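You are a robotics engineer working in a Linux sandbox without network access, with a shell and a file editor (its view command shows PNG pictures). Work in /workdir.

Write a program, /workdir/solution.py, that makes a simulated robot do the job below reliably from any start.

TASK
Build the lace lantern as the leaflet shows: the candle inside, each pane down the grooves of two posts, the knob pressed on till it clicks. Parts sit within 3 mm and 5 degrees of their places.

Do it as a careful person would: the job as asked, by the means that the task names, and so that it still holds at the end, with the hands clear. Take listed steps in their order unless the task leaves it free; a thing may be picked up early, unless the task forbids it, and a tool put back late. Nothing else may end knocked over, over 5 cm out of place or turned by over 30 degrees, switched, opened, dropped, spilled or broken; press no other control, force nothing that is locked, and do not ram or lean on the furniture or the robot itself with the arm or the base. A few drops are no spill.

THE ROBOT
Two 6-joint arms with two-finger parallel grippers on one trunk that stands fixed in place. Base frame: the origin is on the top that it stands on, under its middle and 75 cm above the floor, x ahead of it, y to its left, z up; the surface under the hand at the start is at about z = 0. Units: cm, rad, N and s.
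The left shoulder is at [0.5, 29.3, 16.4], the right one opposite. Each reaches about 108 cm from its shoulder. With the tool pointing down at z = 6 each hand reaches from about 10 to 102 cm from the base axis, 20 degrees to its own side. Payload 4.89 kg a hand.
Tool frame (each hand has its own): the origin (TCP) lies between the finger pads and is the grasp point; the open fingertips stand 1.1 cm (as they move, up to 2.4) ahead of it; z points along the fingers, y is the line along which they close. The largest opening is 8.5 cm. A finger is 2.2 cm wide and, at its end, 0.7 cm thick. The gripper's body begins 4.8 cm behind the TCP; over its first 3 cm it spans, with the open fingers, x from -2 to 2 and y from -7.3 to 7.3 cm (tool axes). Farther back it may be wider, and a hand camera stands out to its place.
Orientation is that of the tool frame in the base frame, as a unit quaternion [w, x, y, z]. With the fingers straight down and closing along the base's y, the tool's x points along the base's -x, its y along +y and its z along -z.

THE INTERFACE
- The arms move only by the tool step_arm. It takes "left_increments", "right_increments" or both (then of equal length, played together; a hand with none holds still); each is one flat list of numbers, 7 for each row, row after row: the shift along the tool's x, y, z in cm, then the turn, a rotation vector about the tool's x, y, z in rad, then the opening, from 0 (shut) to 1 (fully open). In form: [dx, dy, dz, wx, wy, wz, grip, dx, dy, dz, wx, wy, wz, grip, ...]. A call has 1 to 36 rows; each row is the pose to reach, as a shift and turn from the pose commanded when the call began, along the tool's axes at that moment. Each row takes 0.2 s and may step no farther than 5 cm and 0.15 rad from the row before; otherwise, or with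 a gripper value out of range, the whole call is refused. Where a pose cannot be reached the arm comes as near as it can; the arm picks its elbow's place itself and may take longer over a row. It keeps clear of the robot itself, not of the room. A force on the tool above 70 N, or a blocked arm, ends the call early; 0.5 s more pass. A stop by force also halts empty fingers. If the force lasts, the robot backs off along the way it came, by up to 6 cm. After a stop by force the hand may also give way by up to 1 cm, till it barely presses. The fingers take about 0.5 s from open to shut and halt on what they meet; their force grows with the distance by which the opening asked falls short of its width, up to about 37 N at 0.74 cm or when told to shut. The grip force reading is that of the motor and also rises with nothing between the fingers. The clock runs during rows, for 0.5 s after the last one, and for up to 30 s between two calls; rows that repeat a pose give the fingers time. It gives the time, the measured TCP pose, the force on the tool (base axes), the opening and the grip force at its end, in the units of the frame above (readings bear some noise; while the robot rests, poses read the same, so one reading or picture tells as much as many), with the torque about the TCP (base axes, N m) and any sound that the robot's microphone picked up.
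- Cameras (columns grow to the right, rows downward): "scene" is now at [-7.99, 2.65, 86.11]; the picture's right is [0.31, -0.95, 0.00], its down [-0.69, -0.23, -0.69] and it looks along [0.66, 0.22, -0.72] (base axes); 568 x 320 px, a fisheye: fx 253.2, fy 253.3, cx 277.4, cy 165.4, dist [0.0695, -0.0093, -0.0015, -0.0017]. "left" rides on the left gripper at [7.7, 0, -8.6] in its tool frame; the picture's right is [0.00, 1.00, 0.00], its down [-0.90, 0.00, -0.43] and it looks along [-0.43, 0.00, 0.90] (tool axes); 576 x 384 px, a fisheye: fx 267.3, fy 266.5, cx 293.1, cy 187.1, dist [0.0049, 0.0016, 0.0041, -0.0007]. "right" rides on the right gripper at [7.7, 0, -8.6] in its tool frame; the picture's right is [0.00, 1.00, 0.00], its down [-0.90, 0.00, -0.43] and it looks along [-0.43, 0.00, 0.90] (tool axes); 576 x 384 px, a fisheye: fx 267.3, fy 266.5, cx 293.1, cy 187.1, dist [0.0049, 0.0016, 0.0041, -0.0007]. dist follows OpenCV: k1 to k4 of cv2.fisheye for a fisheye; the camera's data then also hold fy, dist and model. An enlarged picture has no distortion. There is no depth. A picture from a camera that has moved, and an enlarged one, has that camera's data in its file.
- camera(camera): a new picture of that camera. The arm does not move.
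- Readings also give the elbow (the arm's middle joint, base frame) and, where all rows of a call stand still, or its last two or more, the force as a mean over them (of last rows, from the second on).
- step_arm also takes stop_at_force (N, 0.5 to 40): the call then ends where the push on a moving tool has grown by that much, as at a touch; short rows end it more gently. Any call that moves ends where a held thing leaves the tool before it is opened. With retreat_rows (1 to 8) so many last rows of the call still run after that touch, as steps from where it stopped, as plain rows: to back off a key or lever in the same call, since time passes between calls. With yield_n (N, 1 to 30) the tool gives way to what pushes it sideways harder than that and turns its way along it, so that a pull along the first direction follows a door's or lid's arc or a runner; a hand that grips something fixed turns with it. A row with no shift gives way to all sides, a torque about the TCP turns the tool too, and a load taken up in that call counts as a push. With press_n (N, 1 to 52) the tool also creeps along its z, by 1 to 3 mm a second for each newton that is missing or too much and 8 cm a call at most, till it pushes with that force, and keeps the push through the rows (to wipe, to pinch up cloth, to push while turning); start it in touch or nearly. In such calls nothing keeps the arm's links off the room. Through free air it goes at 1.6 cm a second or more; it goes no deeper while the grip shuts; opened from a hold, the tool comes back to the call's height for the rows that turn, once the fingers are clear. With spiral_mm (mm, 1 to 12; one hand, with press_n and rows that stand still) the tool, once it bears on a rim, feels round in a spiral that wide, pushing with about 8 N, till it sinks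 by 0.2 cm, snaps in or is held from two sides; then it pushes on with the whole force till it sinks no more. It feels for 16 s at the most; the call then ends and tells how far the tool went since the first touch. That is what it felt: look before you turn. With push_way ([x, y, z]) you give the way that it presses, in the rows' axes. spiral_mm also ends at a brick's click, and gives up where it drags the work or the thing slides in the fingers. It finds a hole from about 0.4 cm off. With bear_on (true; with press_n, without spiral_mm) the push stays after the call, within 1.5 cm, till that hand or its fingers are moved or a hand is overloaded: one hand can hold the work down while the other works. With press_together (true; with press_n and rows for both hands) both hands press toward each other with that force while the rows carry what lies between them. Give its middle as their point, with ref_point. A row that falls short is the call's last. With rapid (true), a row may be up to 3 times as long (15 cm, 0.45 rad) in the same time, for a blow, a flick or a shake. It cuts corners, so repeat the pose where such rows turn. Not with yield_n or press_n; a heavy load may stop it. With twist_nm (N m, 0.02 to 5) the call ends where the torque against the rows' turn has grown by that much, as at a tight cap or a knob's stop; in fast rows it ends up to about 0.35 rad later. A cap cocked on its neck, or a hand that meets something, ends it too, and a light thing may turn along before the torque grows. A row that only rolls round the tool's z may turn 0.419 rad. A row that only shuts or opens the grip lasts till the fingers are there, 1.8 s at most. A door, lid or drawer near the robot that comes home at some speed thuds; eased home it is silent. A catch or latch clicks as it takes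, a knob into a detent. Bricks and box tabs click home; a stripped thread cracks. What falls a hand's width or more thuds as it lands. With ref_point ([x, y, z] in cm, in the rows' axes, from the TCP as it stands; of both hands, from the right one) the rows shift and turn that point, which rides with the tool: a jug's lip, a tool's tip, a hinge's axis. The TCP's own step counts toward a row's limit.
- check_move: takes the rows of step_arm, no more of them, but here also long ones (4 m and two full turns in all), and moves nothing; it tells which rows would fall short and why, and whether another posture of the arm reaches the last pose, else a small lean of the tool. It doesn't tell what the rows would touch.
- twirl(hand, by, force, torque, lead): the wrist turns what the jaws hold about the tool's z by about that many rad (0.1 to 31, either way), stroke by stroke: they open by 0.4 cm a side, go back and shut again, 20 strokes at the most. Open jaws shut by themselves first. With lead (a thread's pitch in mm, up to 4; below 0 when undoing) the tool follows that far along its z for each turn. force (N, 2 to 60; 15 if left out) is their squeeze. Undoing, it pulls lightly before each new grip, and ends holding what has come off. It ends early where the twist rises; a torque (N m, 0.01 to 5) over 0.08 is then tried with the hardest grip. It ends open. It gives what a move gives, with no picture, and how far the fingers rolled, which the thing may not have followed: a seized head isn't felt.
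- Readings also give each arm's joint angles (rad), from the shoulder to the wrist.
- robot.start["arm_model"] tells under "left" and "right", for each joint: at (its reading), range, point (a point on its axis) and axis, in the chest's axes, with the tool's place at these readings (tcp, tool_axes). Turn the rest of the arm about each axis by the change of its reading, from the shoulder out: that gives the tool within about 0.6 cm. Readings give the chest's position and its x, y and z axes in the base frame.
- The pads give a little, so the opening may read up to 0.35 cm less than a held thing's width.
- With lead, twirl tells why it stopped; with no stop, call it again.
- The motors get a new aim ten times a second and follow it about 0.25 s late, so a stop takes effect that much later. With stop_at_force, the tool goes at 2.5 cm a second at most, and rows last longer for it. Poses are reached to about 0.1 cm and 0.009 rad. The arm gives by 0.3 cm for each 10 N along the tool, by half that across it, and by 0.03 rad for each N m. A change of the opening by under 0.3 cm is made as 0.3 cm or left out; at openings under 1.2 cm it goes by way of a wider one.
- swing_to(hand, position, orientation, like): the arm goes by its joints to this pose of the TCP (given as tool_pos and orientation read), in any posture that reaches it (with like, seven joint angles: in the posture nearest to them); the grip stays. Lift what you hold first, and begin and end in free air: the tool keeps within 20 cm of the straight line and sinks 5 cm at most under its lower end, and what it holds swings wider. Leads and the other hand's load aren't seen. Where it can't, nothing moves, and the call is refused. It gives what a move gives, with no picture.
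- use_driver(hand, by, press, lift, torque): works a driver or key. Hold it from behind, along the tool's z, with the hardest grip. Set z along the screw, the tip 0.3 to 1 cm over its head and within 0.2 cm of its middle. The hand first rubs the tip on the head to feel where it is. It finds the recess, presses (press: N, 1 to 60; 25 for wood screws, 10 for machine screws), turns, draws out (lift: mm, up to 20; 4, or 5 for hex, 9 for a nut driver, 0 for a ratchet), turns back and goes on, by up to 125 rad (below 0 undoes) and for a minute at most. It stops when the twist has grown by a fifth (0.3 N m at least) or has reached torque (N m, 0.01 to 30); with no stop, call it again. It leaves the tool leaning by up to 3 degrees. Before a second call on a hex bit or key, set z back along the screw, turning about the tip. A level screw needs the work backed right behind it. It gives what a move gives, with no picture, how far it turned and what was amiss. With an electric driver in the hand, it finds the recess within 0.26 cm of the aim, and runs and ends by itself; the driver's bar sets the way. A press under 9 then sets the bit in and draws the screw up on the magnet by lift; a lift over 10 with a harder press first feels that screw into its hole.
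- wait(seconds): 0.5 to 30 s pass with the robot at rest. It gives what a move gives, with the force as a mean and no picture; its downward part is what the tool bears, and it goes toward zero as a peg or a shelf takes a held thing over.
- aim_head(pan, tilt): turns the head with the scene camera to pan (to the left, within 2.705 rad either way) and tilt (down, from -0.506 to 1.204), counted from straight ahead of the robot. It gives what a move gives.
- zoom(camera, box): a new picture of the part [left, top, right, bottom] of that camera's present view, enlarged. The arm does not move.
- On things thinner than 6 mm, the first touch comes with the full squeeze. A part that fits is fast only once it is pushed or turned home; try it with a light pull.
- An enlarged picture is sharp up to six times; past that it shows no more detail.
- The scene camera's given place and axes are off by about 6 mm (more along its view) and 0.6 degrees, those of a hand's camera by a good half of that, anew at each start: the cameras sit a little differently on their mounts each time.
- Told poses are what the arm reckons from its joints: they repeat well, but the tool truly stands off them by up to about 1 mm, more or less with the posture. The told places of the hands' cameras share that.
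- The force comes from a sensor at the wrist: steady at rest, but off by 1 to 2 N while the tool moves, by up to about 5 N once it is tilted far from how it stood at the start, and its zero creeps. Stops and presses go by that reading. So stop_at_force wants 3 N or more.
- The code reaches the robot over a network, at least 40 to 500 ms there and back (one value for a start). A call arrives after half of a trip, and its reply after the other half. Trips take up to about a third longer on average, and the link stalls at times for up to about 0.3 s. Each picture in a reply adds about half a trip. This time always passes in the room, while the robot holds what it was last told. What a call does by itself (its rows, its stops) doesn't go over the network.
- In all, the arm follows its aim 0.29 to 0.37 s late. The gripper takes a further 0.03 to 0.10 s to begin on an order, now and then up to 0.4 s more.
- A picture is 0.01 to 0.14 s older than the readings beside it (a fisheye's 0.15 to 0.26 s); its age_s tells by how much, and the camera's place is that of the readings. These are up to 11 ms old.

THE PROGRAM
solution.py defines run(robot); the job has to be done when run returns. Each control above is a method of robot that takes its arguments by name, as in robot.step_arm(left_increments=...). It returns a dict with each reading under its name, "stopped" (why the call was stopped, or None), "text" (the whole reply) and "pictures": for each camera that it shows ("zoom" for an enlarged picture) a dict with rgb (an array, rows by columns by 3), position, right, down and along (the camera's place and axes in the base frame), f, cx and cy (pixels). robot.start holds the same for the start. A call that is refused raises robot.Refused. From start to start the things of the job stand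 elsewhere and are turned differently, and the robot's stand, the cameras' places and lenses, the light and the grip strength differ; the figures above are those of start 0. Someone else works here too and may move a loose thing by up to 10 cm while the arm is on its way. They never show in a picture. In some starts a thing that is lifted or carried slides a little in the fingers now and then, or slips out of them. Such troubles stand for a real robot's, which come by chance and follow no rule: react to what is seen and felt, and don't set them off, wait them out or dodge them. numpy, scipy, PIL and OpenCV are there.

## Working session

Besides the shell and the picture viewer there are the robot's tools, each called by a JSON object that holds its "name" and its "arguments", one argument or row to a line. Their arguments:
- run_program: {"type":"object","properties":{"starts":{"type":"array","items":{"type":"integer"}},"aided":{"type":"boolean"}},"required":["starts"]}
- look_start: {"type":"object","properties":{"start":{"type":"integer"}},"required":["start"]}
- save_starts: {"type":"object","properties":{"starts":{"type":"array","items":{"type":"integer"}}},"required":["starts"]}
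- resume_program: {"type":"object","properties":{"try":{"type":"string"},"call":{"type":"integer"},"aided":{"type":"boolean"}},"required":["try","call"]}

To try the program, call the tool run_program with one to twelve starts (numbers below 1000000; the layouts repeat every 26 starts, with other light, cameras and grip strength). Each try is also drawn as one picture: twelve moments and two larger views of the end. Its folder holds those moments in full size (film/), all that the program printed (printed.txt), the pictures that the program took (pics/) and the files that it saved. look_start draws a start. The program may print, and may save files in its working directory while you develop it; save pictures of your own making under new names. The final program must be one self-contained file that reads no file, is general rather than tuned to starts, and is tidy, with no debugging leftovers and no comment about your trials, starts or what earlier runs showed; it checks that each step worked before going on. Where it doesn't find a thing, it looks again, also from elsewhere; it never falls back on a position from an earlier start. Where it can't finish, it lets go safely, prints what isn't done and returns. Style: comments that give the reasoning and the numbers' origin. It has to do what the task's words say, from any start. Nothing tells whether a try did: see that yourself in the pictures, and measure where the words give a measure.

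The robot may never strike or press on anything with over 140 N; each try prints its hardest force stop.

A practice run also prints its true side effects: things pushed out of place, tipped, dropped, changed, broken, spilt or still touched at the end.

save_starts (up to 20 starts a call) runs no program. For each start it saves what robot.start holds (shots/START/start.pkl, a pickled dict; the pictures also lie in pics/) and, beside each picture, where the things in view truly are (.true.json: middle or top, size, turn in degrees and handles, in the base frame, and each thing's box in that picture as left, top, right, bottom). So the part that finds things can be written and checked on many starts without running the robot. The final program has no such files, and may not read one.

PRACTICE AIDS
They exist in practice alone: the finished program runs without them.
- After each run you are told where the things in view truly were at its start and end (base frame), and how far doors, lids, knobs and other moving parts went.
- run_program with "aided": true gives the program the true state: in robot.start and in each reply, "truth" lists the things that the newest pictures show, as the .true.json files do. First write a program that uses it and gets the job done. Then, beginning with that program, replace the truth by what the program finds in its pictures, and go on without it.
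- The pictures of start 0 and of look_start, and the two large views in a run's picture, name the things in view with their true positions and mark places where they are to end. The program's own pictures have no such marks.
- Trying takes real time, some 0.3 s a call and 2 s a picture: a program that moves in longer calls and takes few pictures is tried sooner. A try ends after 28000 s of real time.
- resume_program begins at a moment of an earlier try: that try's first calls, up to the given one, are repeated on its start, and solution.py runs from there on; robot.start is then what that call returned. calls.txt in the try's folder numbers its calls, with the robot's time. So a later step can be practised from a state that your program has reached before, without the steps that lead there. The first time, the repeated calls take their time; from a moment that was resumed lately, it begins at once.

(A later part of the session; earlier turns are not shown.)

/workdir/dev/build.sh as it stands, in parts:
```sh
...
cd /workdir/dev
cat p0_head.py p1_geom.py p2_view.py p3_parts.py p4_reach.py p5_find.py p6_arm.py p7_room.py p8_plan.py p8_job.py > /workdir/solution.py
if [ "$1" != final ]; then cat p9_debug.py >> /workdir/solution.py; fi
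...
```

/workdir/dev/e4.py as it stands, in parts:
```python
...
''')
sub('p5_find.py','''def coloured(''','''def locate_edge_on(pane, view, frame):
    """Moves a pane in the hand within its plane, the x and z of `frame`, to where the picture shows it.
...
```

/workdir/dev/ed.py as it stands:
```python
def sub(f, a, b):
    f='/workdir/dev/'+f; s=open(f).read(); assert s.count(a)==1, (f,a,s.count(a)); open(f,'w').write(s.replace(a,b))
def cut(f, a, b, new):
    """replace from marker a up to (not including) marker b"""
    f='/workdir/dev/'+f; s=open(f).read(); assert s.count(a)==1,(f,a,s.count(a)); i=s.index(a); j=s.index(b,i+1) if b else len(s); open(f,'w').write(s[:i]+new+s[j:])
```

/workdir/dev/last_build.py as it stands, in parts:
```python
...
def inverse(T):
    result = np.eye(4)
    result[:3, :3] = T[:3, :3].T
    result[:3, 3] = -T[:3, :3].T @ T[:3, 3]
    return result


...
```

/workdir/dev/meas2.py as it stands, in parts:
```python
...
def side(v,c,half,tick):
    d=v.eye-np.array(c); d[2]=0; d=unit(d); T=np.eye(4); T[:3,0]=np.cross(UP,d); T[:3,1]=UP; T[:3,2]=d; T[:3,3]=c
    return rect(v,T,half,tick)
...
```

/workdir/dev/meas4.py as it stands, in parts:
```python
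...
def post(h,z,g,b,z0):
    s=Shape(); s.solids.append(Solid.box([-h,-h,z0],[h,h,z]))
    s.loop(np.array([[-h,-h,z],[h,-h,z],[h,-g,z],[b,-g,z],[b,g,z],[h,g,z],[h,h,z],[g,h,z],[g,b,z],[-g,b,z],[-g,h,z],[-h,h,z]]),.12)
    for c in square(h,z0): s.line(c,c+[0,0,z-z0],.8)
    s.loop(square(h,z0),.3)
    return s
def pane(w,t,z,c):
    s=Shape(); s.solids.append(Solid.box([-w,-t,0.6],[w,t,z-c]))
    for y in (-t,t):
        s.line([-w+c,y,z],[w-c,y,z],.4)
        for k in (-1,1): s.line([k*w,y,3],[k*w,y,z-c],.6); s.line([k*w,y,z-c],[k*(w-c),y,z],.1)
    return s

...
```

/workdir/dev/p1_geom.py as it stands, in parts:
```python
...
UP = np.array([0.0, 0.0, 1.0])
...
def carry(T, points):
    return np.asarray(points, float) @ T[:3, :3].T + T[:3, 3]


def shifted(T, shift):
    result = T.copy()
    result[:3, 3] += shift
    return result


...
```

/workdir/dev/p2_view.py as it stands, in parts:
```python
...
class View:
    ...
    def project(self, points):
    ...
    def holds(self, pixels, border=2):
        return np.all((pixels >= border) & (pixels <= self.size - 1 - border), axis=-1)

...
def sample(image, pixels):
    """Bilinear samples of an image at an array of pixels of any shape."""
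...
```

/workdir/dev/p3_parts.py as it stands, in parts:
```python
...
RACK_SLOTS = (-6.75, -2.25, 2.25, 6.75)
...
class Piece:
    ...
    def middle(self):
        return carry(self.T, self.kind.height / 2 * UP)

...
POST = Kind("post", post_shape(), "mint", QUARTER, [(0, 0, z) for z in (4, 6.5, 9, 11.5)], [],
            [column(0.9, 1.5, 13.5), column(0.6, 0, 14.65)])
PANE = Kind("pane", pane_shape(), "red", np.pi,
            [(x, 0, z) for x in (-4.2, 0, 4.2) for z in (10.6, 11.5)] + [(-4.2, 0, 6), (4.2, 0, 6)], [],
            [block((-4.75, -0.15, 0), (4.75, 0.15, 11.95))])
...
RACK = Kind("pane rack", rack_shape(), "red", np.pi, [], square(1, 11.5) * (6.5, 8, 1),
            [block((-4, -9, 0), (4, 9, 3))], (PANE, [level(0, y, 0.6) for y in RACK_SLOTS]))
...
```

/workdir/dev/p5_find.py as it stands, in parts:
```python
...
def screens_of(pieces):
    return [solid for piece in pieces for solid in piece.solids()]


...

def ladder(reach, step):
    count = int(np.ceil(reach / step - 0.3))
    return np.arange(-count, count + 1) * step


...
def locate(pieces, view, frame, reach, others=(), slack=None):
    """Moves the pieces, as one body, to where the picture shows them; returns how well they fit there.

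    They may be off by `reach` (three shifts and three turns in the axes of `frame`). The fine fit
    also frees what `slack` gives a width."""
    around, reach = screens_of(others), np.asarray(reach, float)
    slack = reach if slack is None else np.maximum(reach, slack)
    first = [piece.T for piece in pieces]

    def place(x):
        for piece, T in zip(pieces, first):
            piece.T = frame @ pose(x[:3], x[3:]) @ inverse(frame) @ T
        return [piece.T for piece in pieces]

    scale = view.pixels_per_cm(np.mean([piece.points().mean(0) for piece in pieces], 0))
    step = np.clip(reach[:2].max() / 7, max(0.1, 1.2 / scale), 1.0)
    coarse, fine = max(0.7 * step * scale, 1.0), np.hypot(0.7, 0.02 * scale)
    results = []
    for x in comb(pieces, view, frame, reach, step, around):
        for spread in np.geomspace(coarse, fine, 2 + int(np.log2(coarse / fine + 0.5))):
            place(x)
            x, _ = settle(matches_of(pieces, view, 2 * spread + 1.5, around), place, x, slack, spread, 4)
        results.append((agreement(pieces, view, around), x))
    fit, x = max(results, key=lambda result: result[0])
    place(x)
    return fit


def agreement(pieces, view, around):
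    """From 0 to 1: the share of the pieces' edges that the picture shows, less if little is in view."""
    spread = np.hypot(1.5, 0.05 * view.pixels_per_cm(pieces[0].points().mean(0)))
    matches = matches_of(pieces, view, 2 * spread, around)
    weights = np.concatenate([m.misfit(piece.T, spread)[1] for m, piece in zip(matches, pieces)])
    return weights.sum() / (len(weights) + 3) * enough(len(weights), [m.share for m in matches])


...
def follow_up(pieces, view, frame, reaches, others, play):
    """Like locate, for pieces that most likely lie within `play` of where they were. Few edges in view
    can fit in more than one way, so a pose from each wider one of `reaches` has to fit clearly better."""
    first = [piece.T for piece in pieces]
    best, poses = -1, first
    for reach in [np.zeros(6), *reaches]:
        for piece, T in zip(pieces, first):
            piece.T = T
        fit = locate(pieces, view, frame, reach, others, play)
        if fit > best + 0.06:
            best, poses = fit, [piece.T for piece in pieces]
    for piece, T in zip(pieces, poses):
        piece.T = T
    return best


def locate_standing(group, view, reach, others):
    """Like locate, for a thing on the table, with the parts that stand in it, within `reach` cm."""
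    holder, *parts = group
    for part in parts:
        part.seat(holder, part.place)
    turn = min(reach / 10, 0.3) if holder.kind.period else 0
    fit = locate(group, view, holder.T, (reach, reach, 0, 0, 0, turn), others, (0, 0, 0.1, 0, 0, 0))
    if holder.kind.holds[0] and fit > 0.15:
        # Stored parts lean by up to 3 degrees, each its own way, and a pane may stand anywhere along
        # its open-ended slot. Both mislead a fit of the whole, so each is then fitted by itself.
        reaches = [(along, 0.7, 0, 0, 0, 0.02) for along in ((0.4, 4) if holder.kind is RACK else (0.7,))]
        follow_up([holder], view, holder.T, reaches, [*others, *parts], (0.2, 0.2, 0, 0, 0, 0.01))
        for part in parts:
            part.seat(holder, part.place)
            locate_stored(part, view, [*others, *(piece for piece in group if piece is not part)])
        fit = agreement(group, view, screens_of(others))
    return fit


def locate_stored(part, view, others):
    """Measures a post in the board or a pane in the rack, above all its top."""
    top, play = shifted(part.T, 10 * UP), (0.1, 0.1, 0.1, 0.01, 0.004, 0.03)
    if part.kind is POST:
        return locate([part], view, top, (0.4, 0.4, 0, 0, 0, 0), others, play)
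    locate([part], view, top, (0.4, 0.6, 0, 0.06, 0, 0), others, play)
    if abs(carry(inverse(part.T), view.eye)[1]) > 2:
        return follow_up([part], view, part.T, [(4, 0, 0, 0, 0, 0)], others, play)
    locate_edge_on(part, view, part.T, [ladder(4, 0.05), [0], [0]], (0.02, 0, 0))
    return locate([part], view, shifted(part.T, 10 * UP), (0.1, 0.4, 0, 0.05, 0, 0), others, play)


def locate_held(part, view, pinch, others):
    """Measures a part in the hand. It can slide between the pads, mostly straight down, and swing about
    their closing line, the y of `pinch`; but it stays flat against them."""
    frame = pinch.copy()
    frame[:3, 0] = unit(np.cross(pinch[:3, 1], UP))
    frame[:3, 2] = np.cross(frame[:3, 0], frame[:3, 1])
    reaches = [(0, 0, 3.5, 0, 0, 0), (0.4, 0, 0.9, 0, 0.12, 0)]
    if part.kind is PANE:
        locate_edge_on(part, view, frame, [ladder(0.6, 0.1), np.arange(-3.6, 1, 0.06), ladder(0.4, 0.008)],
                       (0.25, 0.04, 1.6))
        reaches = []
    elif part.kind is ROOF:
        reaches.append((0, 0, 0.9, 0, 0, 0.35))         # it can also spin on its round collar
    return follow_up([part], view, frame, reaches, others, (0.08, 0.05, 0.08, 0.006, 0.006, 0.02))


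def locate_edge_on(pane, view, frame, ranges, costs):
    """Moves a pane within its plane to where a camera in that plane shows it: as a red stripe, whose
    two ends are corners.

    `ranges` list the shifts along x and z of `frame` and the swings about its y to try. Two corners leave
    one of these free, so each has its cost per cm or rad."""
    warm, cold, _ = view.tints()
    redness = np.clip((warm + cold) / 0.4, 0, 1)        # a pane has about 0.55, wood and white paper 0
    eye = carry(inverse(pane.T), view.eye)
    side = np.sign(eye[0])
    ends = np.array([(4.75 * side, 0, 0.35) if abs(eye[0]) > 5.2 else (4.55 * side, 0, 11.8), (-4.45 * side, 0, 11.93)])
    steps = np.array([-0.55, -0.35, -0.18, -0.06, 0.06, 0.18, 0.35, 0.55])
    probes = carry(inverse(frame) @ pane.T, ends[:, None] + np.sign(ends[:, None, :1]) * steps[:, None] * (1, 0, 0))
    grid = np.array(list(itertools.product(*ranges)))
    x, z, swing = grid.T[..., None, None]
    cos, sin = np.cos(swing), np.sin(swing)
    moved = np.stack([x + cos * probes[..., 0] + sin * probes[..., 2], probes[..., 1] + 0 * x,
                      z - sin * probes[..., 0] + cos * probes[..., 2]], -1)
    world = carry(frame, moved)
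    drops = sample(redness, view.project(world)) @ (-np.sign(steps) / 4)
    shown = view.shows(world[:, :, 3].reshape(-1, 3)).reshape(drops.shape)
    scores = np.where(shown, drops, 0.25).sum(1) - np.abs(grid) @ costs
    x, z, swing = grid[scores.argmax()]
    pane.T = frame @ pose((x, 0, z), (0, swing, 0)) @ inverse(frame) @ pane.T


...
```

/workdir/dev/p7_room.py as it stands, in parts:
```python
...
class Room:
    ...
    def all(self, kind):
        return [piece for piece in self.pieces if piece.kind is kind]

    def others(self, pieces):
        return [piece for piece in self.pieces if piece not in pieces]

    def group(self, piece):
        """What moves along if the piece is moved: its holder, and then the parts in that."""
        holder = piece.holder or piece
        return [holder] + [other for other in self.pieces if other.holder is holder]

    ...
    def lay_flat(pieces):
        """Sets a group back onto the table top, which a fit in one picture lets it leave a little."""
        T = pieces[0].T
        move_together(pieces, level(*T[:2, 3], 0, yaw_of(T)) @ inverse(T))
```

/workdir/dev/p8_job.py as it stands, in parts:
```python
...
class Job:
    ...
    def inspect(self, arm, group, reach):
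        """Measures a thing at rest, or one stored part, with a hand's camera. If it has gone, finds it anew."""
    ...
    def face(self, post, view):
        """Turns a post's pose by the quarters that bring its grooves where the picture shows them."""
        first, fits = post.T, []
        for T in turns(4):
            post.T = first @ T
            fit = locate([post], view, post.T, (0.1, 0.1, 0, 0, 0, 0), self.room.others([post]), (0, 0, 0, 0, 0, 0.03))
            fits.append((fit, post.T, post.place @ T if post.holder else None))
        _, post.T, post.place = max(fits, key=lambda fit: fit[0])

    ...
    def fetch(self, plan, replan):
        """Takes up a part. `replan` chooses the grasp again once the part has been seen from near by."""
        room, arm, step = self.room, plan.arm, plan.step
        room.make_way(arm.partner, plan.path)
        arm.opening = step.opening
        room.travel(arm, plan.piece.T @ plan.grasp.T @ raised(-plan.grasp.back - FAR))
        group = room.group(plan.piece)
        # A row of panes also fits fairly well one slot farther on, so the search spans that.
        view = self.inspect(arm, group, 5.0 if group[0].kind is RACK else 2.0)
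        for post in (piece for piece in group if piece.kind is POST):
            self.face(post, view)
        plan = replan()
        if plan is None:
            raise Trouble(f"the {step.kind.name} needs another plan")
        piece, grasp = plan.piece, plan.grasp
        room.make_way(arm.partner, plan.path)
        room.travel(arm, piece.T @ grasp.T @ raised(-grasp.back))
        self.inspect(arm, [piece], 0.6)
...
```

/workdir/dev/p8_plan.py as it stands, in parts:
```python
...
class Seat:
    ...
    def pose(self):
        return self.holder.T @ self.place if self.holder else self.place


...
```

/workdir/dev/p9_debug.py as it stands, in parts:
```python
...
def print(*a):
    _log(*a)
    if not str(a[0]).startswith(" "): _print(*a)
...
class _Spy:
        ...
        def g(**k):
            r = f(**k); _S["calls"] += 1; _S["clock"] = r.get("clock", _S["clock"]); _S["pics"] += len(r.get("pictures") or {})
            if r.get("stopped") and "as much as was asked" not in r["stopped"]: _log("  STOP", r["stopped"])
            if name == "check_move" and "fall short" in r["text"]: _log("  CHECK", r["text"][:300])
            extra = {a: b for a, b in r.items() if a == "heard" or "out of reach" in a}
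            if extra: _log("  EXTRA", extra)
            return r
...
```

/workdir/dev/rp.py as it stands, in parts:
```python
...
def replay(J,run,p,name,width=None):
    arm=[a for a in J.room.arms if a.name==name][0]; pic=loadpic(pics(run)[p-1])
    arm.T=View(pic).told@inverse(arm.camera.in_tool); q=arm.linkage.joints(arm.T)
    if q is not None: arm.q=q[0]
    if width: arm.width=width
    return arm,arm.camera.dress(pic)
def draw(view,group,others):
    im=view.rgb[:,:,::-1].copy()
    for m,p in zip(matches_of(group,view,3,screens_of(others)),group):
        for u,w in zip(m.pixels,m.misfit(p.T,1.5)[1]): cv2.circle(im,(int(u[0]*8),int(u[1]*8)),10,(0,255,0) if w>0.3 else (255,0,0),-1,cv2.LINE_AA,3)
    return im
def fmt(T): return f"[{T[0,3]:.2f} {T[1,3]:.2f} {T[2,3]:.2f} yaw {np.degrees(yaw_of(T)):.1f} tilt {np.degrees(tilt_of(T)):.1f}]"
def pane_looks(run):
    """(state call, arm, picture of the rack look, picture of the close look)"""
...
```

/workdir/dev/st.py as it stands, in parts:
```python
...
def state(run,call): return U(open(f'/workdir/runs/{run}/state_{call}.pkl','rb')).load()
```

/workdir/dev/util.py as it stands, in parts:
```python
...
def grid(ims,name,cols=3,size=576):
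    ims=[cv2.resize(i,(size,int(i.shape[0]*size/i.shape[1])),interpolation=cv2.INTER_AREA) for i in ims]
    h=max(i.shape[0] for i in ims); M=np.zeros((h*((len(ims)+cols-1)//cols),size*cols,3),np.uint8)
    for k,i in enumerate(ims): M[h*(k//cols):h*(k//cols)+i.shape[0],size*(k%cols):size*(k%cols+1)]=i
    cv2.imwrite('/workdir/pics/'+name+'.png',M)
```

```bash
cd /workdir/dev; mkdir -p old4; cp p*.py old4/; python3 - <<'E'
from ed import *
cut('p5_find.py','def locate_standing(','def locate_held(','''def locate_standing(group, view, reach, others):
    """Like locate, for a thing on the table, with the parts that stand in it, within `reach` cm."""
    holder, *parts = group
    turn = min(reach / 10, 0.3) if holder.kind.period else 0
    reach, play = (reach, reach, 0, 0, 0, turn), (0, 0, 0.1, 0, 0, 0)
    if not holder.kind.holds[0]:
        return locate(group, view, holder.T, reach, others, play)
    # Stored parts lean by up to 3 degrees, each its own way, and a pane may stand anywhere along its
    # open-ended slot. So the search begins from the parts as last seen and from their proper places,
    # and each is then fitted by itself.
    beginnings, results = [[piece.T for piece in group], [holder.T] + [holder.T @ part.place for part in parts]], []
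    for poses in beginnings[np.allclose(*beginnings):]:
        assign(group, poses)
        fit = locate(group, view, holder.T, reach, others, play)
        if fit > 0.15:
            along = 4 if holder.kind is RACK else 0.7
            follow_up([holder], view, holder.T, [(0.4, 0.7, 0, 0, 0, 0.02), (along, 0.7, 0, 0, 0, 0.1)],
                      [*others, *parts], (0.2, 0.2, 0, 0, 0, 0.01))
            for part in parts:
                slid = carry(inverse(holder.T @ part.place), part.T[:3, 3])[0] * (part.kind is PANE)
                part.T = holder.T @ part.place @ pose((np.clip(slid, -4, 4), 0, 0))
                locate_stored(part, view, [*others, *(piece for piece in group if piece is not part)])
            fit = agreement(group, view, screens_of(others))
        results.append((fit, [piece.T for piece in group]))
    fit, poses = max(results, key=lambda result: result[0])
    assign(group, poses)
    return fit


def locate_stored(part, view, others):
    """Measures a post in the board or a pane in the rack, above all its top."""
    play = (0.1, 0.1, 0.1, 0.01, 0.004, 0.03)
    if part.kind is POST:
        return locate([part], view, shifted(part.T, 10 * UP), (0.4, 0.4, 0, 0, 0, 0), others, play)
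    locate([part], view, part.T, (0.3, 0.2, 0, 0.07, 0, 0), others, play)
    if abs(carry(inverse(part.T), view.eye)[1]) > 2:
        return follow_up([part], view, part.T, [(4, 0, 0, 0, 0, 0)], others, play)
    locate_edge_on(part, view, part.T, [ladder(4, 0.05), [0], [0]], (0.02, 0, 0), 0.6)
    return locate([part], view, part.T, (0.1, 0.2, 0, 0.03, 0, 0), others, play)


''')
sub('p5_find.py','''def ladder(''','''def assign(pieces, poses):
    for piece, T in zip(pieces, poses):
        piece.T = T


def ladder(''')
sub('p5_find.py','''        for piece, T in zip(pieces, first):
            piece.T = T
        fit = locate(''','''        assign(pieces, first)
        fit = locate(''')
sub('p5_find.py','''    for piece, T in zip(pieces, poses):
        piece.T = T
    return best
''','''    assign(pieces, poses)
    return best
''')
sub('p5_find.py','''                       (0.25, 0.04, 1.6))''','''                       (0.25, 0.04, 1.6), 0)''')
sub('p5_find.py','''def locate_edge_on(pane, view, frame, ranges, costs):''','''def locate_edge_on(pane, view, frame, ranges, costs, astray):''')
sub('p5_find.py','''one of these free, so each has its cost per cm or rad."""''','''one of these free, so each has its cost per cm or rad. The pane's foot may be `astray` cm to either side."""''')
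sub('p5_find.py','''    world = carry(frame, moved)
    drops = sample(redness, view.project(world)) @ (-np.sign(steps) / 4)
''','''    world, aside = carry(frame, moved), (1 - ends[:, None, 2:] / 12) * pane.T[:3, 1]
    drops = np.max([sample(redness, view.project(world + y * aside)) for y in ladder(astray, 0.15)], 0) @ (-np.sign(steps) / 4)
''')
E
cat > t_pn.py <<'E'
exec(open('/workdir/dev/rp.py').read())
import sys
ims=[]
for run in sys.argv[1:]:
    carry_over=None
    for st,name,p1,p2,f0,xy in pane_looks(run):
        J=state(run,st); R=J.room; rack=R.all(RACK)[0]; g=R.group(rack)
        t=time.time()
        arm,v=replay(J,run,p1,name,2.0); f1=locate_standing(g,v,5.0,R.others(g)); R.lay_flat(g); ims.append(draw(v,g,R.others(g))); t=time.time()-t
        arm,v=replay(J,run,p2,name,2.0); pane=min(g[1:],key=lambda p:abs(carry(inverse(p.T),arm.T[:3,3])[1])); b=pane.T
        f2=locate_stored(pane,v,R.others([pane])); ims.append(draw(v,[pane],R.others([pane])))
        print(run,st,f'rack {f1:.2f} {fmt(rack.T)} {t:.1f}s | pane {f2:.2f} (was {f0}) moved {(inverse(b)@pane.T)[:3,3]} {fmt(pane.T)} mid {pane.middle()[:2]} vs old {pane.T[:2,3]-xy}')
grid(ims[:12],'m1',4,400)
E
python3 t_pn.py 026_start25
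```

```text
026_start25 190 rack 0.69 [12.92 -16.88 0.00 yaw 72.0 tilt 0.0] 1.8s | pane 0.64 (was 0.51) moved [ 0.007  0.032 -0.006] [14.75 -18.82 0.60 yaw 72.0 tilt 2.8] mid [ 14.468 -18.738] vs old [ 0.848 -1.601]
026_start25 221 rack 0.67 [11.86 -16.80 0.00 yaw 72.3 tilt 0.0] 1.2s | pane 0.67 (was 0.51) moved [ 0.194 -0.003  0.133] [6.39 -11.90 0.63 yaw 71.9 tilt 0.1] mid [  6.382 -11.908] vs old [ 0.185 -2.738]
026_start25 359 rack 0.67 [11.24 -16.39 0.00 yaw 72.2 tilt 0.0] 0.9s | pane 0.46 (was 0.48) moved [0.425 0.139 0.058] [9.41 -12.93 0.66 yaw 72.3 tilt 2.5] mid [  9.651 -13.012] vs old [ 0.257 -1.048]
026_start25 383 rack 0.70 [10.32 -16.03 0.00 yaw 72.4 tilt 0.0] 0.6s | pane 0.62 (was 0.61) moved [-0.007 -0.051  0.037] [16.74 -18.59 0.63 yaw 72.6 tilt 0.1] mid [ 16.751 -18.607] vs old [0.064 0.006]
```

View /workdir/pics/m1.png

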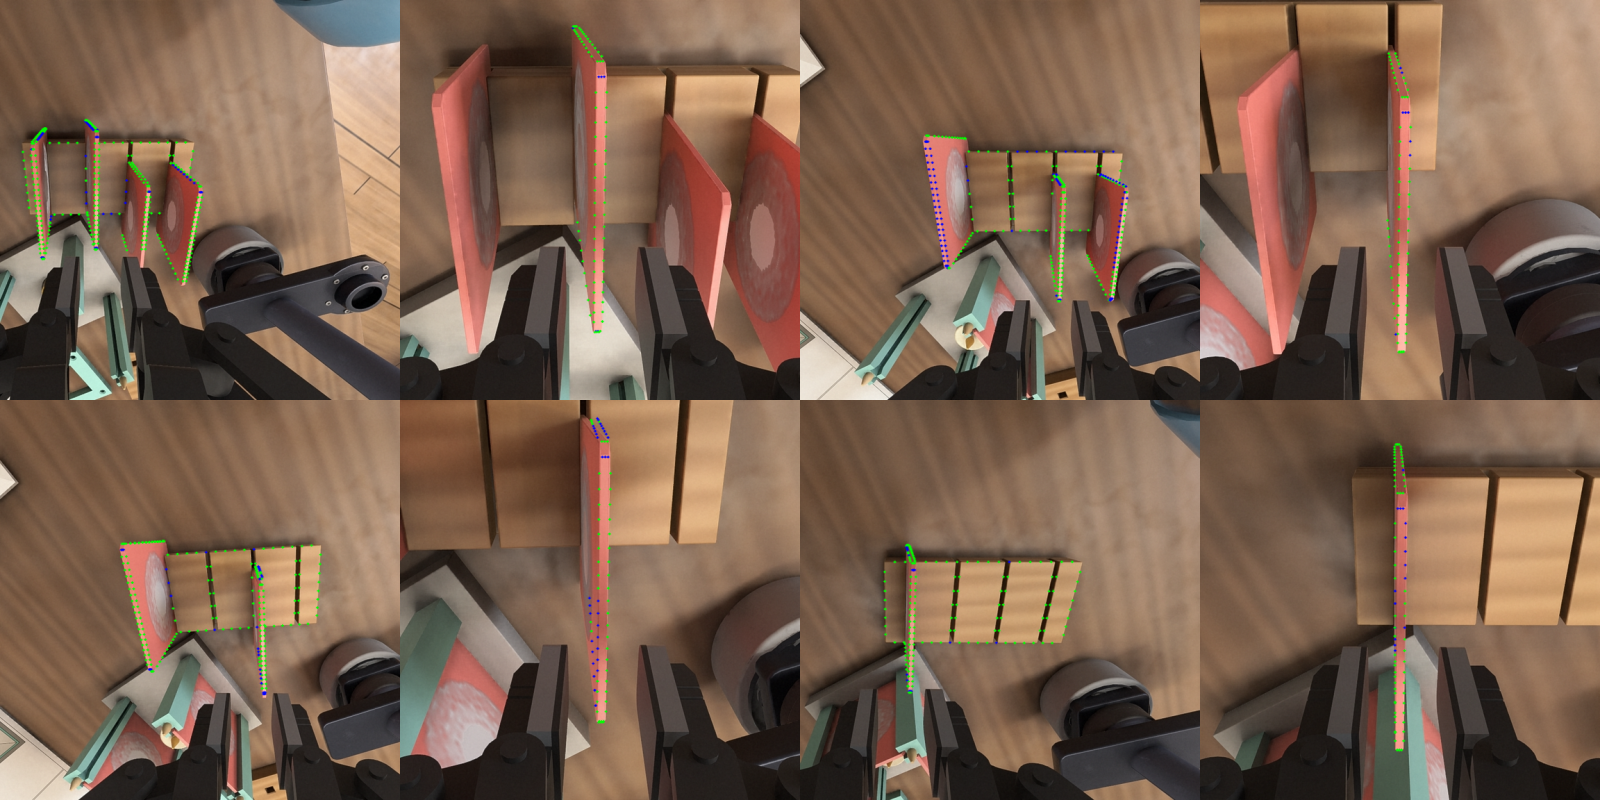

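```bash
cd /workdir/dev; (python3 t_pn.py 025_start25 025_start29 025_start31 025_start33 025_start34 025_start35 | cut -c1-200 > /tmp/a.txt & python3 t_pn.py 025_start36 025_start37 025_start38 026_start41 026_start42 026_start46 026_start49 | cut -c1-200 > /tmp/b.txt; wait); cat /tmp/a.txt /tmp/b.txt | sed -E 's/\[[^]]*yaw[^]]*tilt ([0-9.]+)\]/t\1/g; s/mid \[[^]]*\]//' 
```

```text
025_start25 215 rack 0.69 t0.0 1.7s | pane 0.65 (was 0.64) moved [ 0.051 -0.019  0.008] t2.8  vs old [-0.147 -0.0
025_start25 239 rack 0.72 t0.0 1.4s | pane 0.76 (was 0.76) moved [ 0.196 -0.053 -0.108] t0.1  vs old [-0.132 -0.0
025_start25 265 rack 0.69 t0.0 1.0s | pane 0.60 (was 0.62) moved [-0.109 -0.016 -0.027] t2.8  vs old [0.023 0.108]
025_start25 289 rack 0.69 t0.0 0.6s | pane 0.59 (was 0.49) moved [ 0.064  0.027 -0.022] t0.3  vs old [ 0.609 -1.9
025_start29 152 rack 0.69 t0.0 1.8s | pane 0.81 (was 0.8) moved [0.029 0.028 0.06 ] t0.1  vs old [-0.013  0.091
025_start29 174 rack 0.70 t0.0 1.2s | pane 0.79 (was 0.79) moved [0.025 0.024 0.085] t0.1  vs old [-0.023  0.09
025_start29 196 rack 0.74 t0.0 0.9s | pane 0.79 (was 0.79) moved [ 0.05  -0.06   0.027] t0.1  vs old [0.001 0.0
025_start29 218 rack 0.78 t0.0 0.7s | pane 0.79 (was 0.79) moved [-0.001 -0.005  0.032] t0.1  vs old [0.048 0.0
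025_start31 150 rack 0.71 t0.0 1.7s | pane 0.82 (was 0.82) moved [ 0.034 -0.067  0.036] t0.1  vs old [ 0.016 -0
025_start31 172 rack 0.75 t0.0 1.2s | pane 0.78 (was 0.78) moved [0.003 0.031 0.044] t0.2  vs old [-0.029 -0.05
025_start31 194 rack 0.78 t0.0 0.9s | pane 0.81 (was 0.81) moved [ 0.026 -0.029  0.047] t0.1  vs old [-0.005 -0
025_start31 216 rack 0.80 t0.0 0.6s | pane 0.78 (was 0.78) moved [ 0.011 -0.015  0.004] t0.1  vs old [ 0.002 -0
025_start33 153 rack 0.72 t0.0 1.6s | pane 0.59 (was 0.61) moved [ 0.041 -0.037  0.073] t0.1  vs old [-0.104 -0
025_start33 175 rack 0.70 t0.0 1.4s | pane 0.59 (was 0.59) moved [0.044 0.042 0.024] t0.2  vs old [-0.098 -0.02
025_start33 197 rack 0.68 t0.0 1.0s | pane 0.60 (was 0.6) moved [-0.138  0.074  0.039] t0.0  vs old [-0.055 -0.
025_start33 219 rack 0.71 t0.0 0.6s | pane 0.62 (was 0.62) moved [ 0.05   0.077 -0.047] t0.1  vs old [-0.09 -0.
025_start34 159 rack 0.60 t0.0 1.8s | pane 0.74 (was 0.74) moved [-0.03  -0.049  0.022] t0.0  vs old [ 0.045 -0.1
025_start34 181 rack 0.59 t0.0 1.3s | pane 0.75 (was 0.75) moved [ 0.007 -0.022  0.097] t0.0  vs old [ 0.06  -0.1
025_start34 203 rack 0.66 t0.0 1.0s | pane 0.75 (was 0.75) moved [0.006 0.007 0.084] t0.0  vs old [ 0.055 -0.128]
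025_start34 225 rack 0.77 t0.0 0.7s | pane 0.73 (was 0.73) moved [ 0.009 -0.029  0.075] t0.1  vs old [ 0.028 -0.
025_start35 153 rack 0.70 t0.0 1.7s | pane 0.81 (was 0.81) moved [ 0.003 -0.004 -0.006] t0.1  vs old [ 0.03  -0
025_start35 175 rack 0.76 t0.0 1.3s | pane 0.82 (was 0.82) moved [ 0.04  -0.018  0.   ] t0.1  vs old [ 0.05  -0
025_start35 204 rack 0.78 t0.0 1.0s | pane 0.78 (was 0.78) moved [-0.011 -0.036  0.065] t0.1  vs old [0.055 0.0
025_start35 228 rack 0.81 t0.0 0.7s | pane 0.75 (was 0.78) moved [-0.196  0.001 -0.044] t0.3  vs old [ 0.297 -0
025_start36 142 rack 0.71 t0.0 1.8s | pane 0.74 (was 0.74) moved [ 0.013 -0.031  0.087] t3.0  vs old [-0.008 -0
025_start36 164 rack 0.71 t0.0 1.3s | pane 0.69 (was 0.69) moved [ 0.059 -0.031  0.109] t2.7  vs old [0.122 0.0
025_start36 192 rack 0.77 t0.0 1.0s | pane 0.71 (was 0.71) moved [ 0.068 -0.004 -0.07 ] t0.2  vs old [0.091 0.0
025_start36 214 rack 0.78 t0.0 0.7s | pane 0.68 (was 0.68) moved [ 0.015 -0.033  0.013] t1.9  vs old [0.127 0.0
025_start37 161 rack 0.62 t0.0 1.8s | pane 0.76 (was 0.76) moved [0.094 0.031 0.031] t3.0  vs old [0.05  0.084]
025_start37 185 rack 0.58 t0.0 1.3s | pane 0.73 (was 0.73) moved [ 0.113 -0.026  0.037] t2.7  vs old [0.078 0.092
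025_start37 207 rack 0.68 t0.0 0.9s | pane 0.77 (was 0.77) moved [0.037 0.008 0.052] t3.0  vs old [0.088 0.12 ]
025_start37 229 rack 0.72 t0.0 0.7s | pane 0.76 (was 0.76) moved [-0.021 -0.046  0.023] t2.6  vs old [0.079 0.103
025_start38 216 rack 0.71 t0.0 1.8s | pane 0.78 (was 0.78) moved [ 0.027 -0.047  0.113] t0.0  vs old [-0.068  0
025_start38 238 rack 0.52 t0.0 1.4s | pane 0.77 (was 0.77) moved [ 0.012 -0.042  0.107] t0.0  vs old [-0.076  0
025_start38 260 rack 0.57 t0.0 1.0s | pane 0.77 (was 0.77) moved [ 0.028 -0.022  0.054] t0.1  vs old [-0.049  0
025_start38 282 rack 0.47 t0.0 0.7s | pane 0.25 (was 0.2) moved [ 0.049 -0.052 -0.005] t3.4  vs old [ 2.509 -2.
025_start38 297 rack 0.49 t0.0 0.7s | pane 0.69 (was 0.69) moved [0.003 0.047 0.074] t0.2  vs old [0.012 0.051]
026_start41 158 rack 0.62 t0.0 1.7s | pane 0.67 (was 0.67) moved [-0.007  0.002  0.036] t0.1  vs old [ 0.138 -0.1
026_start41 181 rack 0.50 t0.0 1.4s | pane 0.70 (was 0.7) moved [0.071 0.027 0.08 ] t0.1  vs old [ 0.142 -0.118]
026_start41 204 rack 0.69 t0.0 1.0s | pane 0.78 (was 0.78) moved [0.092 0.058 0.022] t0.1  vs old [ 0.112 -0.135]
026_start41 227 rack 0.71 t0.0 0.7s | pane 0.70 (was 0.7) moved [0.027 0.071 0.005] t0.1  vs old [ 0.12  -0.098]
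026_start42 168 rack 0.73 t0.0 1.7s | pane 0.81 (was 0.81) moved [ 0.031 -0.048  0.039] t0.0  vs old [0.016 0.0
026_start42 191 rack 0.76 t0.0 1.4s | pane 0.82 (was 0.82) moved [ 0.076 -0.102 -0.044] t0.1  vs old [0.036 0.0
026_start42 214 rack 0.78 t0.0 1.0s | pane 0.82 (was 0.82) moved [ 0.008 -0.036 -0.045] t0.0  vs old [0.019 0.0
026_start42 237 rack 0.79 t0.0 0.7s | pane 0.79 (was 0.79) moved [-0.003 -0.072 -0.003] t0.0  vs old [ 0.018 -0
026_start46 163 rack 0.71 t0.0 1.8s | pane 0.81 (was 0.8) moved [ 0.138  0.015 -0.   ] t0.1  vs old [-0.024 -0.
026_start46 186 rack 0.75 t0.0 1.3s | pane 0.80 (was 0.8) moved [ 0.087 -0.095  0.081] t0.1  vs old [-0.036 -0.
026_start46 209 rack 0.77 t0.0 1.0s | pane 0.78 (was 0.78) moved [ 0.064 -0.025  0.103] t0.1  vs old [-0.027 -0
026_start46 232 rack 0.80 t0.0 0.7s | pane 0.77 (was 0.77) moved [ 0.012 -0.045  0.044] t0.2  vs old [-0.005 -0
026_start49 161 rack 0.69 t0.0 1.6s | pane 0.78 (was 0.78) moved [0.003 0.037 0.093] t0.2  vs old [-0.023  0.02
026_start49 184 rack 0.70 t0.0 1.3s | pane 0.76 (was 0.76) moved [ 0.016 -0.1    0.047] t0.2  vs old [-0.027  0
026_start49 207 rack 0.74 t0.0 1.0s | pane 0.76 (was 0.76) moved [ 0.119 -0.087  0.082] t0.2  vs old [-0.003  0
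026_start49 230 rack 0.77 t0.0 0.7s | pane 0.74 (was 0.74) moved [ 0.021 -0.06   0.095] t0.2  vs old [-0.026  0
```

```bash
cd /workdir/dev; python3 t_pn.py 025_start38 | cut -c1-170
```

```text
025_start38 216 rack 0.71 [35.22 -23.59 0.00 yaw 138.1 tilt 0.0] 1.8s | pane 0.78 (was 0.78) moved [ 0.027 -0.047  0.113] [36.75 -22.01 0.67 yaw 138.1 tilt 0.0] mid [ 36.
025_start38 238 rack 0.52 [38.20 -20.35 0.00 yaw 138.1 tilt 0.0] 1.4s | pane 0.77 (was 0.77) moved [ 0.012 -0.042  0.107] [33.75 -25.36 0.70 yaw 138.0 tilt 0.0] mid [ 33.
025_start38 260 rack 0.57 [35.32 -23.62 0.00 yaw 138.1 tilt 0.0] 1.0s | pane 0.77 (was 0.77) moved [ 0.028 -0.022  0.054] [39.82 -18.62 0.70 yaw 138.0 tilt 0.1] mid [ 39.
025_start38 282 rack 0.47 [35.34 -23.59 0.00 yaw 138.1 tilt 0.0] 0.7s | pane 0.25 (was 0.2) moved [ 0.049 -0.052 -0.005] [36.51 -21.49 0.59 yaw 137.7 tilt 3.4] mid [ 36.2
025_start38 297 rack 0.49 [29.43 -30.20 0.00 yaw 138.0 tilt 0.0] 0.7s | pane 0.69 (was 0.69) moved [0.003 0.047 0.074] [30.89 -28.57 0.69 yaw 138.1 tilt 0.2] mid [ 30.869
```

View /workdir/pics/m1.png

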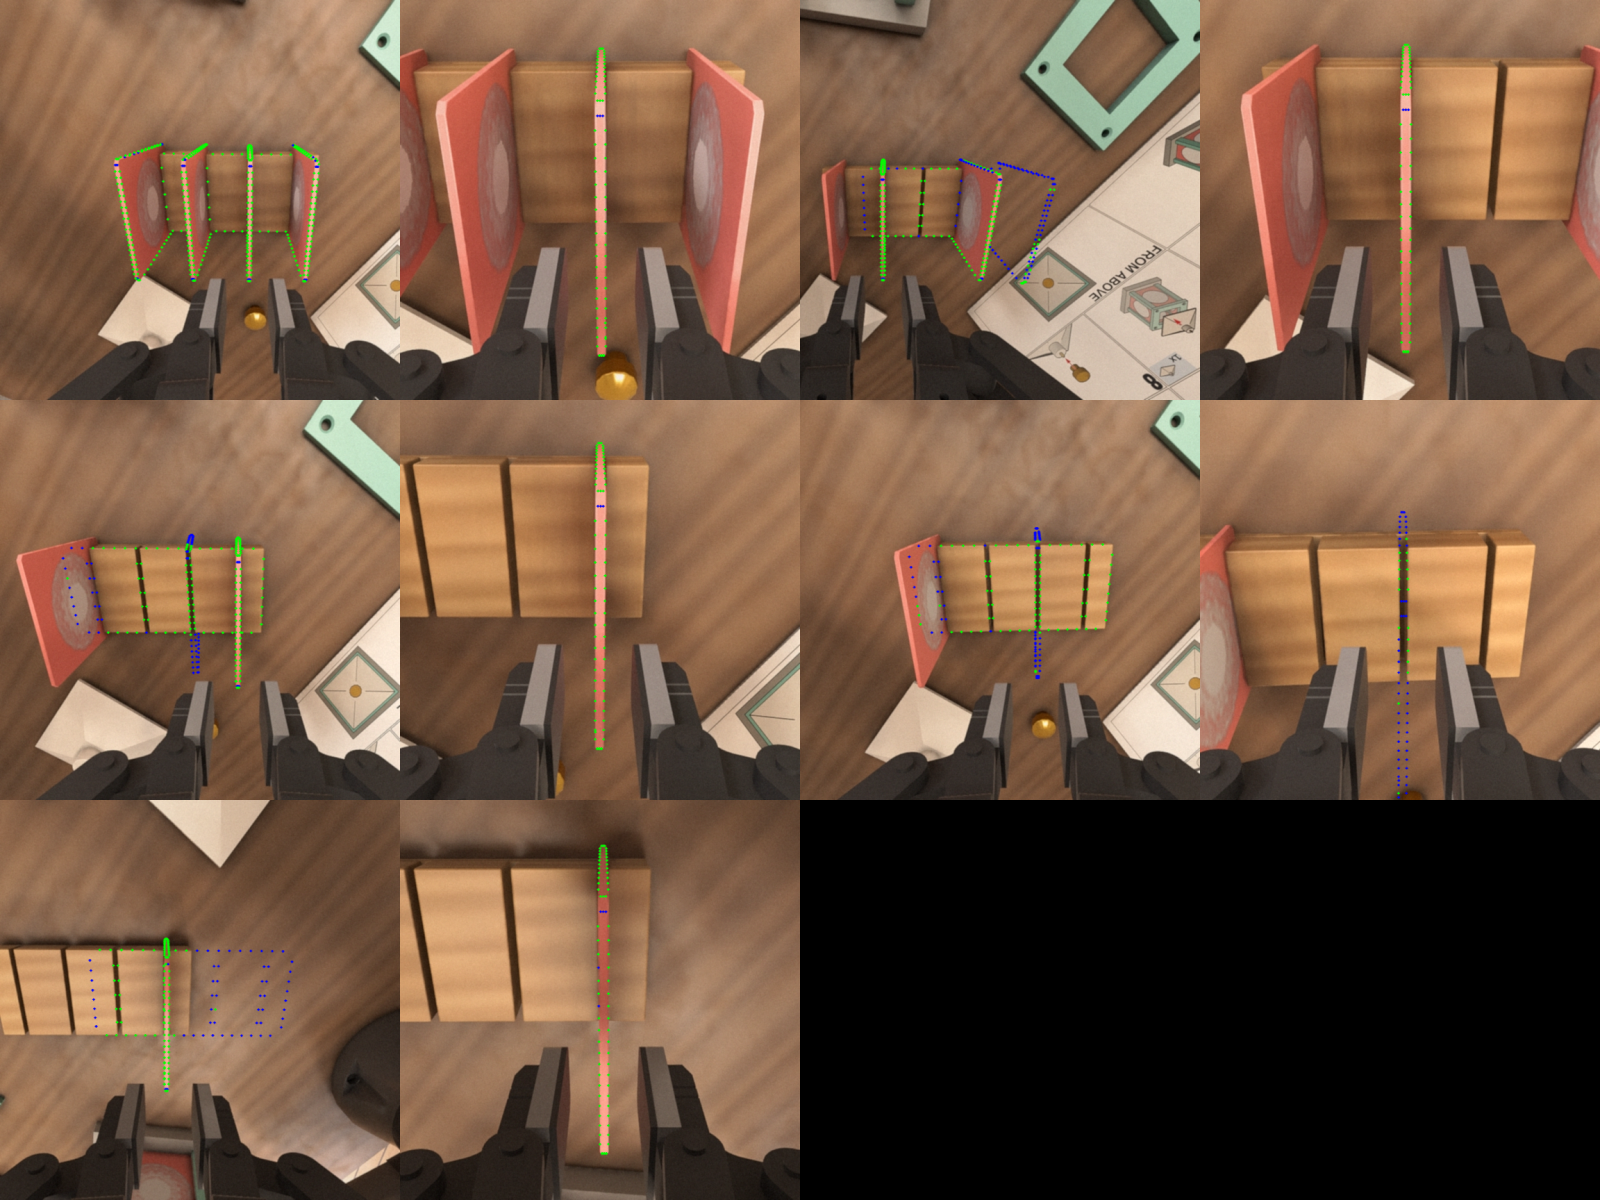

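```bash
cd /workdir; grep -n "pane rack" runs/025_start38/log.txt | cut -c1-170 | head -12; for r in runs/02[56]_*; do grep -h "anding.*pane rackx5" $r/log.txt | tail -1 | awk '{printf "%s ", $8}'; done
```

```text
5:   3.3 c7 scan scene missing ['leaflet', 'base', 'frame', 'pane rack', 'post board', 'roof', 'candle', 'cup', 'knob']
11:   3.3 c14   anding#8 p13 pane rackx5 fit 0.75 col 0.97 d [-1.65  0.05 -0.48] [   0.    0. -101.] -> [35.31 -24.01 -0.48 yaw 138.6 tilt 0.0]
165: 282.2 c219   anding#99 p96 pane rackx5 fit 0.58 col 0.73 d [ 0.29 -4.83  0.01] [  0.   0. -11.] -> [38.29 -20.19 0.01 yaw 138.0 tilt 0.0]
178: 323.8 c241   anding#107 p101 pane rackx4 fit 0.51 col 0.64 d [-0.15  0.28 -0.02] [ 0.  0. -3.] -> [38.21 -20.49 -0.02 yaw 137.8 tilt 0.0]
191: 362.9 c263   anding#115 p106 pane rackx3 fit 0.46 col 0.47 d [-0.03  4.22 -0.06] [0. 0. 5.] -> [35.40 -23.64 -0.06 yaw 138.1 tilt 0.0]
204: 400.9 c285   anding#123 p111 pane rackx2 fit 0.58 col 0.00 d [ 0.01  0.01 -0.04] [ 0.  0. -1.] -> [35.38 -23.64 -0.04 yaw 138.1 tilt 0.0]
206: 403.5 c289   anding#125 p113 pane rackx2 fit 0.27 col 0.00 d [-3.18  2.9   0.04] [  0.   0. -68.] -> [35.81 -27.92 0.04 yaw 134.2 tilt 0.0]
207: 403.5 c289 scan right missing ['pane rack']
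208: 403.5 c291   anding#126 p115 pane rackx2 fit 0.24 col 0.42 d [ 0.84 -0.36 -0.02] [ 0.  0. -9.] -> [29.61 -30.83 -0.02 yaw -92.4 tilt 0.0]
209: 403.5 c292   anding#127 p116 pane rackx2 fit 0.31 col 0.50 d [ 0.35 -3.21  0.02] [   0.    0. -169.] -> [32.35 -25.71 0.02 yaw -9.7 tilt 0.0]
210: 403.5 c293   anding#128 p117 pane rackx2 fit 0.21 col 0.00 d [ 0.25 -5.42 -0.  ] [  0.   0. 332.] -> [31.22 -25.02 -0.00 yaw 122.2 tilt 0.0]
211: 403.5 c293 scan scene missing ['pane rack']
0.59 0.65 0.68 0.71 0.72 0.59 0.70 0.64 0.61 0.58 0.69 0.68 0.65 0.71 0.68 0.62 0.73 0.73 0.68 0.71 0.66 0.70 
```

```bash
cd /workdir/dev; python3 - <<'E'
from ed import *
cut('p5_find.py','def locate_standing(','def locate_stored(','''def locate_standing(group, view, reach, others):
    """Like locate, for a thing on the table, with the parts that stand in it, within `reach` cm."""
    holder, *parts = group

    def attempt(poses, reach):
        assign(group, poses)
        turn = min(reach / 10, 0.3) if holder.kind.period else 0
        fit = locate(group, view, holder.T, (reach, reach, 0, 0, 0, turn), others, (0, 0, 0.1, 0, 0, 0))
        if holder.kind.holds[0] and fit > 0.15:
            fit = locate_singly(holder, parts, view, others)
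        return fit, [piece.T for piece in group]

    # Stored parts are sought both as they were last seen and in their proper places.
    seen, proper = [piece.T for piece in group], [holder.T] + [holder.T @ part.place for part in parts]
    fit, poses = best_of(attempt(poses, reach) for poses in [seen, proper][np.allclose(seen, proper):])
    if holder.kind is RACK and fit > 0.3:
        # A row of panes also fits fairly well one slot farther on.
        slot = (RACK_SLOTS[1] - RACK_SLOTS[0]) * poses[0][:3, 1]
        fit, poses = best_of([(fit, poses), *(attempt([shifted(T, way * slot) for T in poses], 0.5) for way in (-1, 1))])
    assign(group, poses)
    return fit


def locate_singly(holder, parts, view, others):
    """Fits a store and each part in it by itself. The parts lean by up to 3 degrees, each its own way,
    and a pane may stand anywhere along its open-ended slot; both mislead a fit of the whole."""
    slides = 4 if holder.kind is RACK else 0
    follow_up([holder], view, holder.T, [(0.4, 0.7, 0, 0, 0, 0.02), (max(slides, 0.7), 0.7, 0, 0, 0, 0.1)],
              [*others, *parts], (0.2, 0.2, 0, 0, 0, 0.01))
    for part in parts:
        proper = holder.T @ part.place
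        part.T = proper @ pose((np.clip((inverse(proper) @ part.T)[0, 3], -slides, slides), 0, 0))
        locate_stored(part, view, [*others, holder, *(other for other in parts if other is not part)])
    return agreement([holder, *parts], view, screens_of(others))


''')
sub('p5_find.py','''def assign(''','''def best_of(results):
    """Of results that begin with how well they fit, the best."""
    return max(results, key=lambda result: result[0])


def assign(''')
sub('p5_find.py','fit, x = max(results, key=lambda result: result[0])','fit, x = best_of(results)')
sub('p8_job.py','''        # A row of panes also fits fairly well one slot farther on, so the search spans that.
        view = self.inspect(arm, group, 5.0 if group[0].kind is RACK else 2.0)
''','''        view = self.inspect(arm, group, 3.0 if group[0].kind is RACK else 2.0)
''')
sub('p8_job.py','_, post.T, post.place = max(fits, key=lambda fit: fit[0])','_, post.T, post.place = best_of(fits)')
E
sed -i 's/locate_standing(g,v,5.0/locate_standing(g,v,3.0/' t_pn.py
(python3 t_pn.py 026_start25 025_start25 025_start38 > /tmp/a.txt & python3 t_pn.py 025_start34 025_start37 026_start41 > /tmp/b.txt; wait); cat /tmp/a.txt /tmp/b.txt | sed -E 's/mid \[[^]]*\]//; s/moved \[[^]]*\] \[[^]]*tilt/tilt/' | cut -c1-170
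```

```text
026_start25 190 rack 0.66 [12.92 -16.88 0.00 yaw 72.1 tilt 0.0] 3.2s | pane 0.64 (was 0.51) tilt 2.8]  vs old [ 0.847 -1.6  ]
026_start25 221 rack 0.69 [11.89 -16.74 0.00 yaw 71.8 tilt 0.0] 2.6s | pane 0.67 (was 0.51) tilt 0.2]  vs old [ 0.188 -2.706]
026_start25 359 rack 0.67 [11.24 -16.38 0.00 yaw 72.2 tilt 0.0] 2.0s | pane 0.46 (was 0.48) tilt 2.5]  vs old [ 0.252 -1.037]
026_start25 383 rack 0.70 [10.32 -16.03 0.00 yaw 72.4 tilt 0.0] 1.3s | pane 0.62 (was 0.61) tilt 0.1]  vs old [0.064 0.006]
025_start25 215 rack 0.69 [12.70 -17.01 0.00 yaw 72.0 tilt 0.0] 3.2s | pane 0.65 (was 0.64) tilt 2.8]  vs old [-0.148 -0.018]
025_start25 239 rack 0.73 [12.72 -17.06 0.00 yaw 72.2 tilt 0.0] 2.6s | pane 0.75 (was 0.76) tilt 0.3]  vs old [-0.126 -0.067]
025_start25 265 rack 0.69 [13.01 -16.91 0.00 yaw 72.2 tilt 0.0] 2.0s | pane 0.60 (was 0.62) tilt 2.7]  vs old [0.023 0.105]
025_start25 289 rack 0.68 [12.99 -16.90 0.00 yaw 72.1 tilt 0.0] 1.5s | pane 0.59 (was 0.49) tilt 0.3]  vs old [ 0.609 -1.943]
025_start38 216 rack 0.71 [35.22 -23.59 0.00 yaw 138.1 tilt 0.0] 3.3s | pane 0.78 (was 0.78) tilt 0.0]  vs old [-0.068  0.017]
025_start38 238 rack 0.56 [35.15 -23.70 0.00 yaw 138.2 tilt 0.0] 2.2s | pane 0.30 (was 0.77) tilt 8.1]  vs old [1.302 4.615]
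025_start38 260 rack 0.55 [35.32 -23.63 0.00 yaw 138.1 tilt 0.0] 2.0s | pane 0.77 (was 0.77) tilt 0.1]  vs old [-0.049  0.031]
025_start38 282 rack 0.47 [35.34 -23.59 0.00 yaw 138.1 tilt 0.0] 1.3s | pane 0.24 (was 0.2) tilt 3.4]  vs old [ 2.522 -2.472]
025_start38 297 rack 0.49 [29.43 -30.20 0.00 yaw 138.0 tilt 0.0] 1.1s | pane 0.69 (was 0.69) tilt 0.2]  vs old [0.012 0.051]
025_start34 159 rack 0.60 [36.02 -31.44 0.00 yaw 91.4 tilt 0.0] 3.2s | pane 0.74 (was 0.74) tilt 0.0]  vs old [ 0.045 -0.118]
025_start34 181 rack 0.59 [36.05 -31.52 0.00 yaw 91.3 tilt 0.0] 2.7s | pane 0.75 (was 0.75) tilt 0.0]  vs old [ 0.06  -0.101]
025_start34 203 rack 0.66 [36.02 -31.54 0.00 yaw 91.3 tilt 0.0] 2.0s | pane 0.75 (was 0.75) tilt 0.0]  vs old [ 0.055 -0.128]
025_start34 225 rack 0.77 [36.03 -31.58 0.00 yaw 91.2 tilt 0.0] 1.3s | pane 0.73 (was 0.73) tilt 0.1]  vs old [ 0.028 -0.118]
025_start37 161 rack 0.62 [21.22 -25.96 0.00 yaw 77.6 tilt 0.0] 3.1s | pane 0.76 (was 0.76) tilt 3.0]  vs old [0.05  0.084]
025_start37 185 rack 0.58 [21.17 -26.04 0.00 yaw 77.5 tilt 0.0] 2.6s | pane 0.73 (was 0.73) tilt 2.7]  vs old [0.079 0.094]
025_start37 207 rack 0.68 [21.17 -26.04 0.00 yaw 77.6 tilt 0.0] 2.0s | pane 0.77 (was 0.77) tilt 3.0]  vs old [0.088 0.12 ]
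025_start37 229 rack 0.72 [21.17 -26.02 0.00 yaw 77.6 tilt 0.0] 1.4s | pane 0.76 (was 0.76) tilt 2.6]  vs old [0.079 0.103]
026_start41 158 rack 0.62 [37.43 -26.06 0.00 yaw 95.8 tilt 0.0] 3.2s | pane 0.68 (was 0.67) tilt 0.1]  vs old [ 0.138 -0.122]
026_start41 181 rack 0.62 [37.46 -26.13 0.00 yaw 95.9 tilt 0.0] 2.5s | pane 0.70 (was 0.7) tilt 0.1]  vs old [ 0.142 -0.118]
026_start41 204 rack 0.69 [37.47 -26.14 0.00 yaw 95.8 tilt 0.0] 1.9s | pane 0.78 (was 0.78) tilt 0.1]  vs old [ 0.112 -0.135]
026_start41 227 rack 0.71 [37.51 -26.10 0.00 yaw 95.7 tilt 0.0] 1.4s | pane 0.70 (was 0.7) tilt 0.1]  vs old [ 0.12  -0.098]
```

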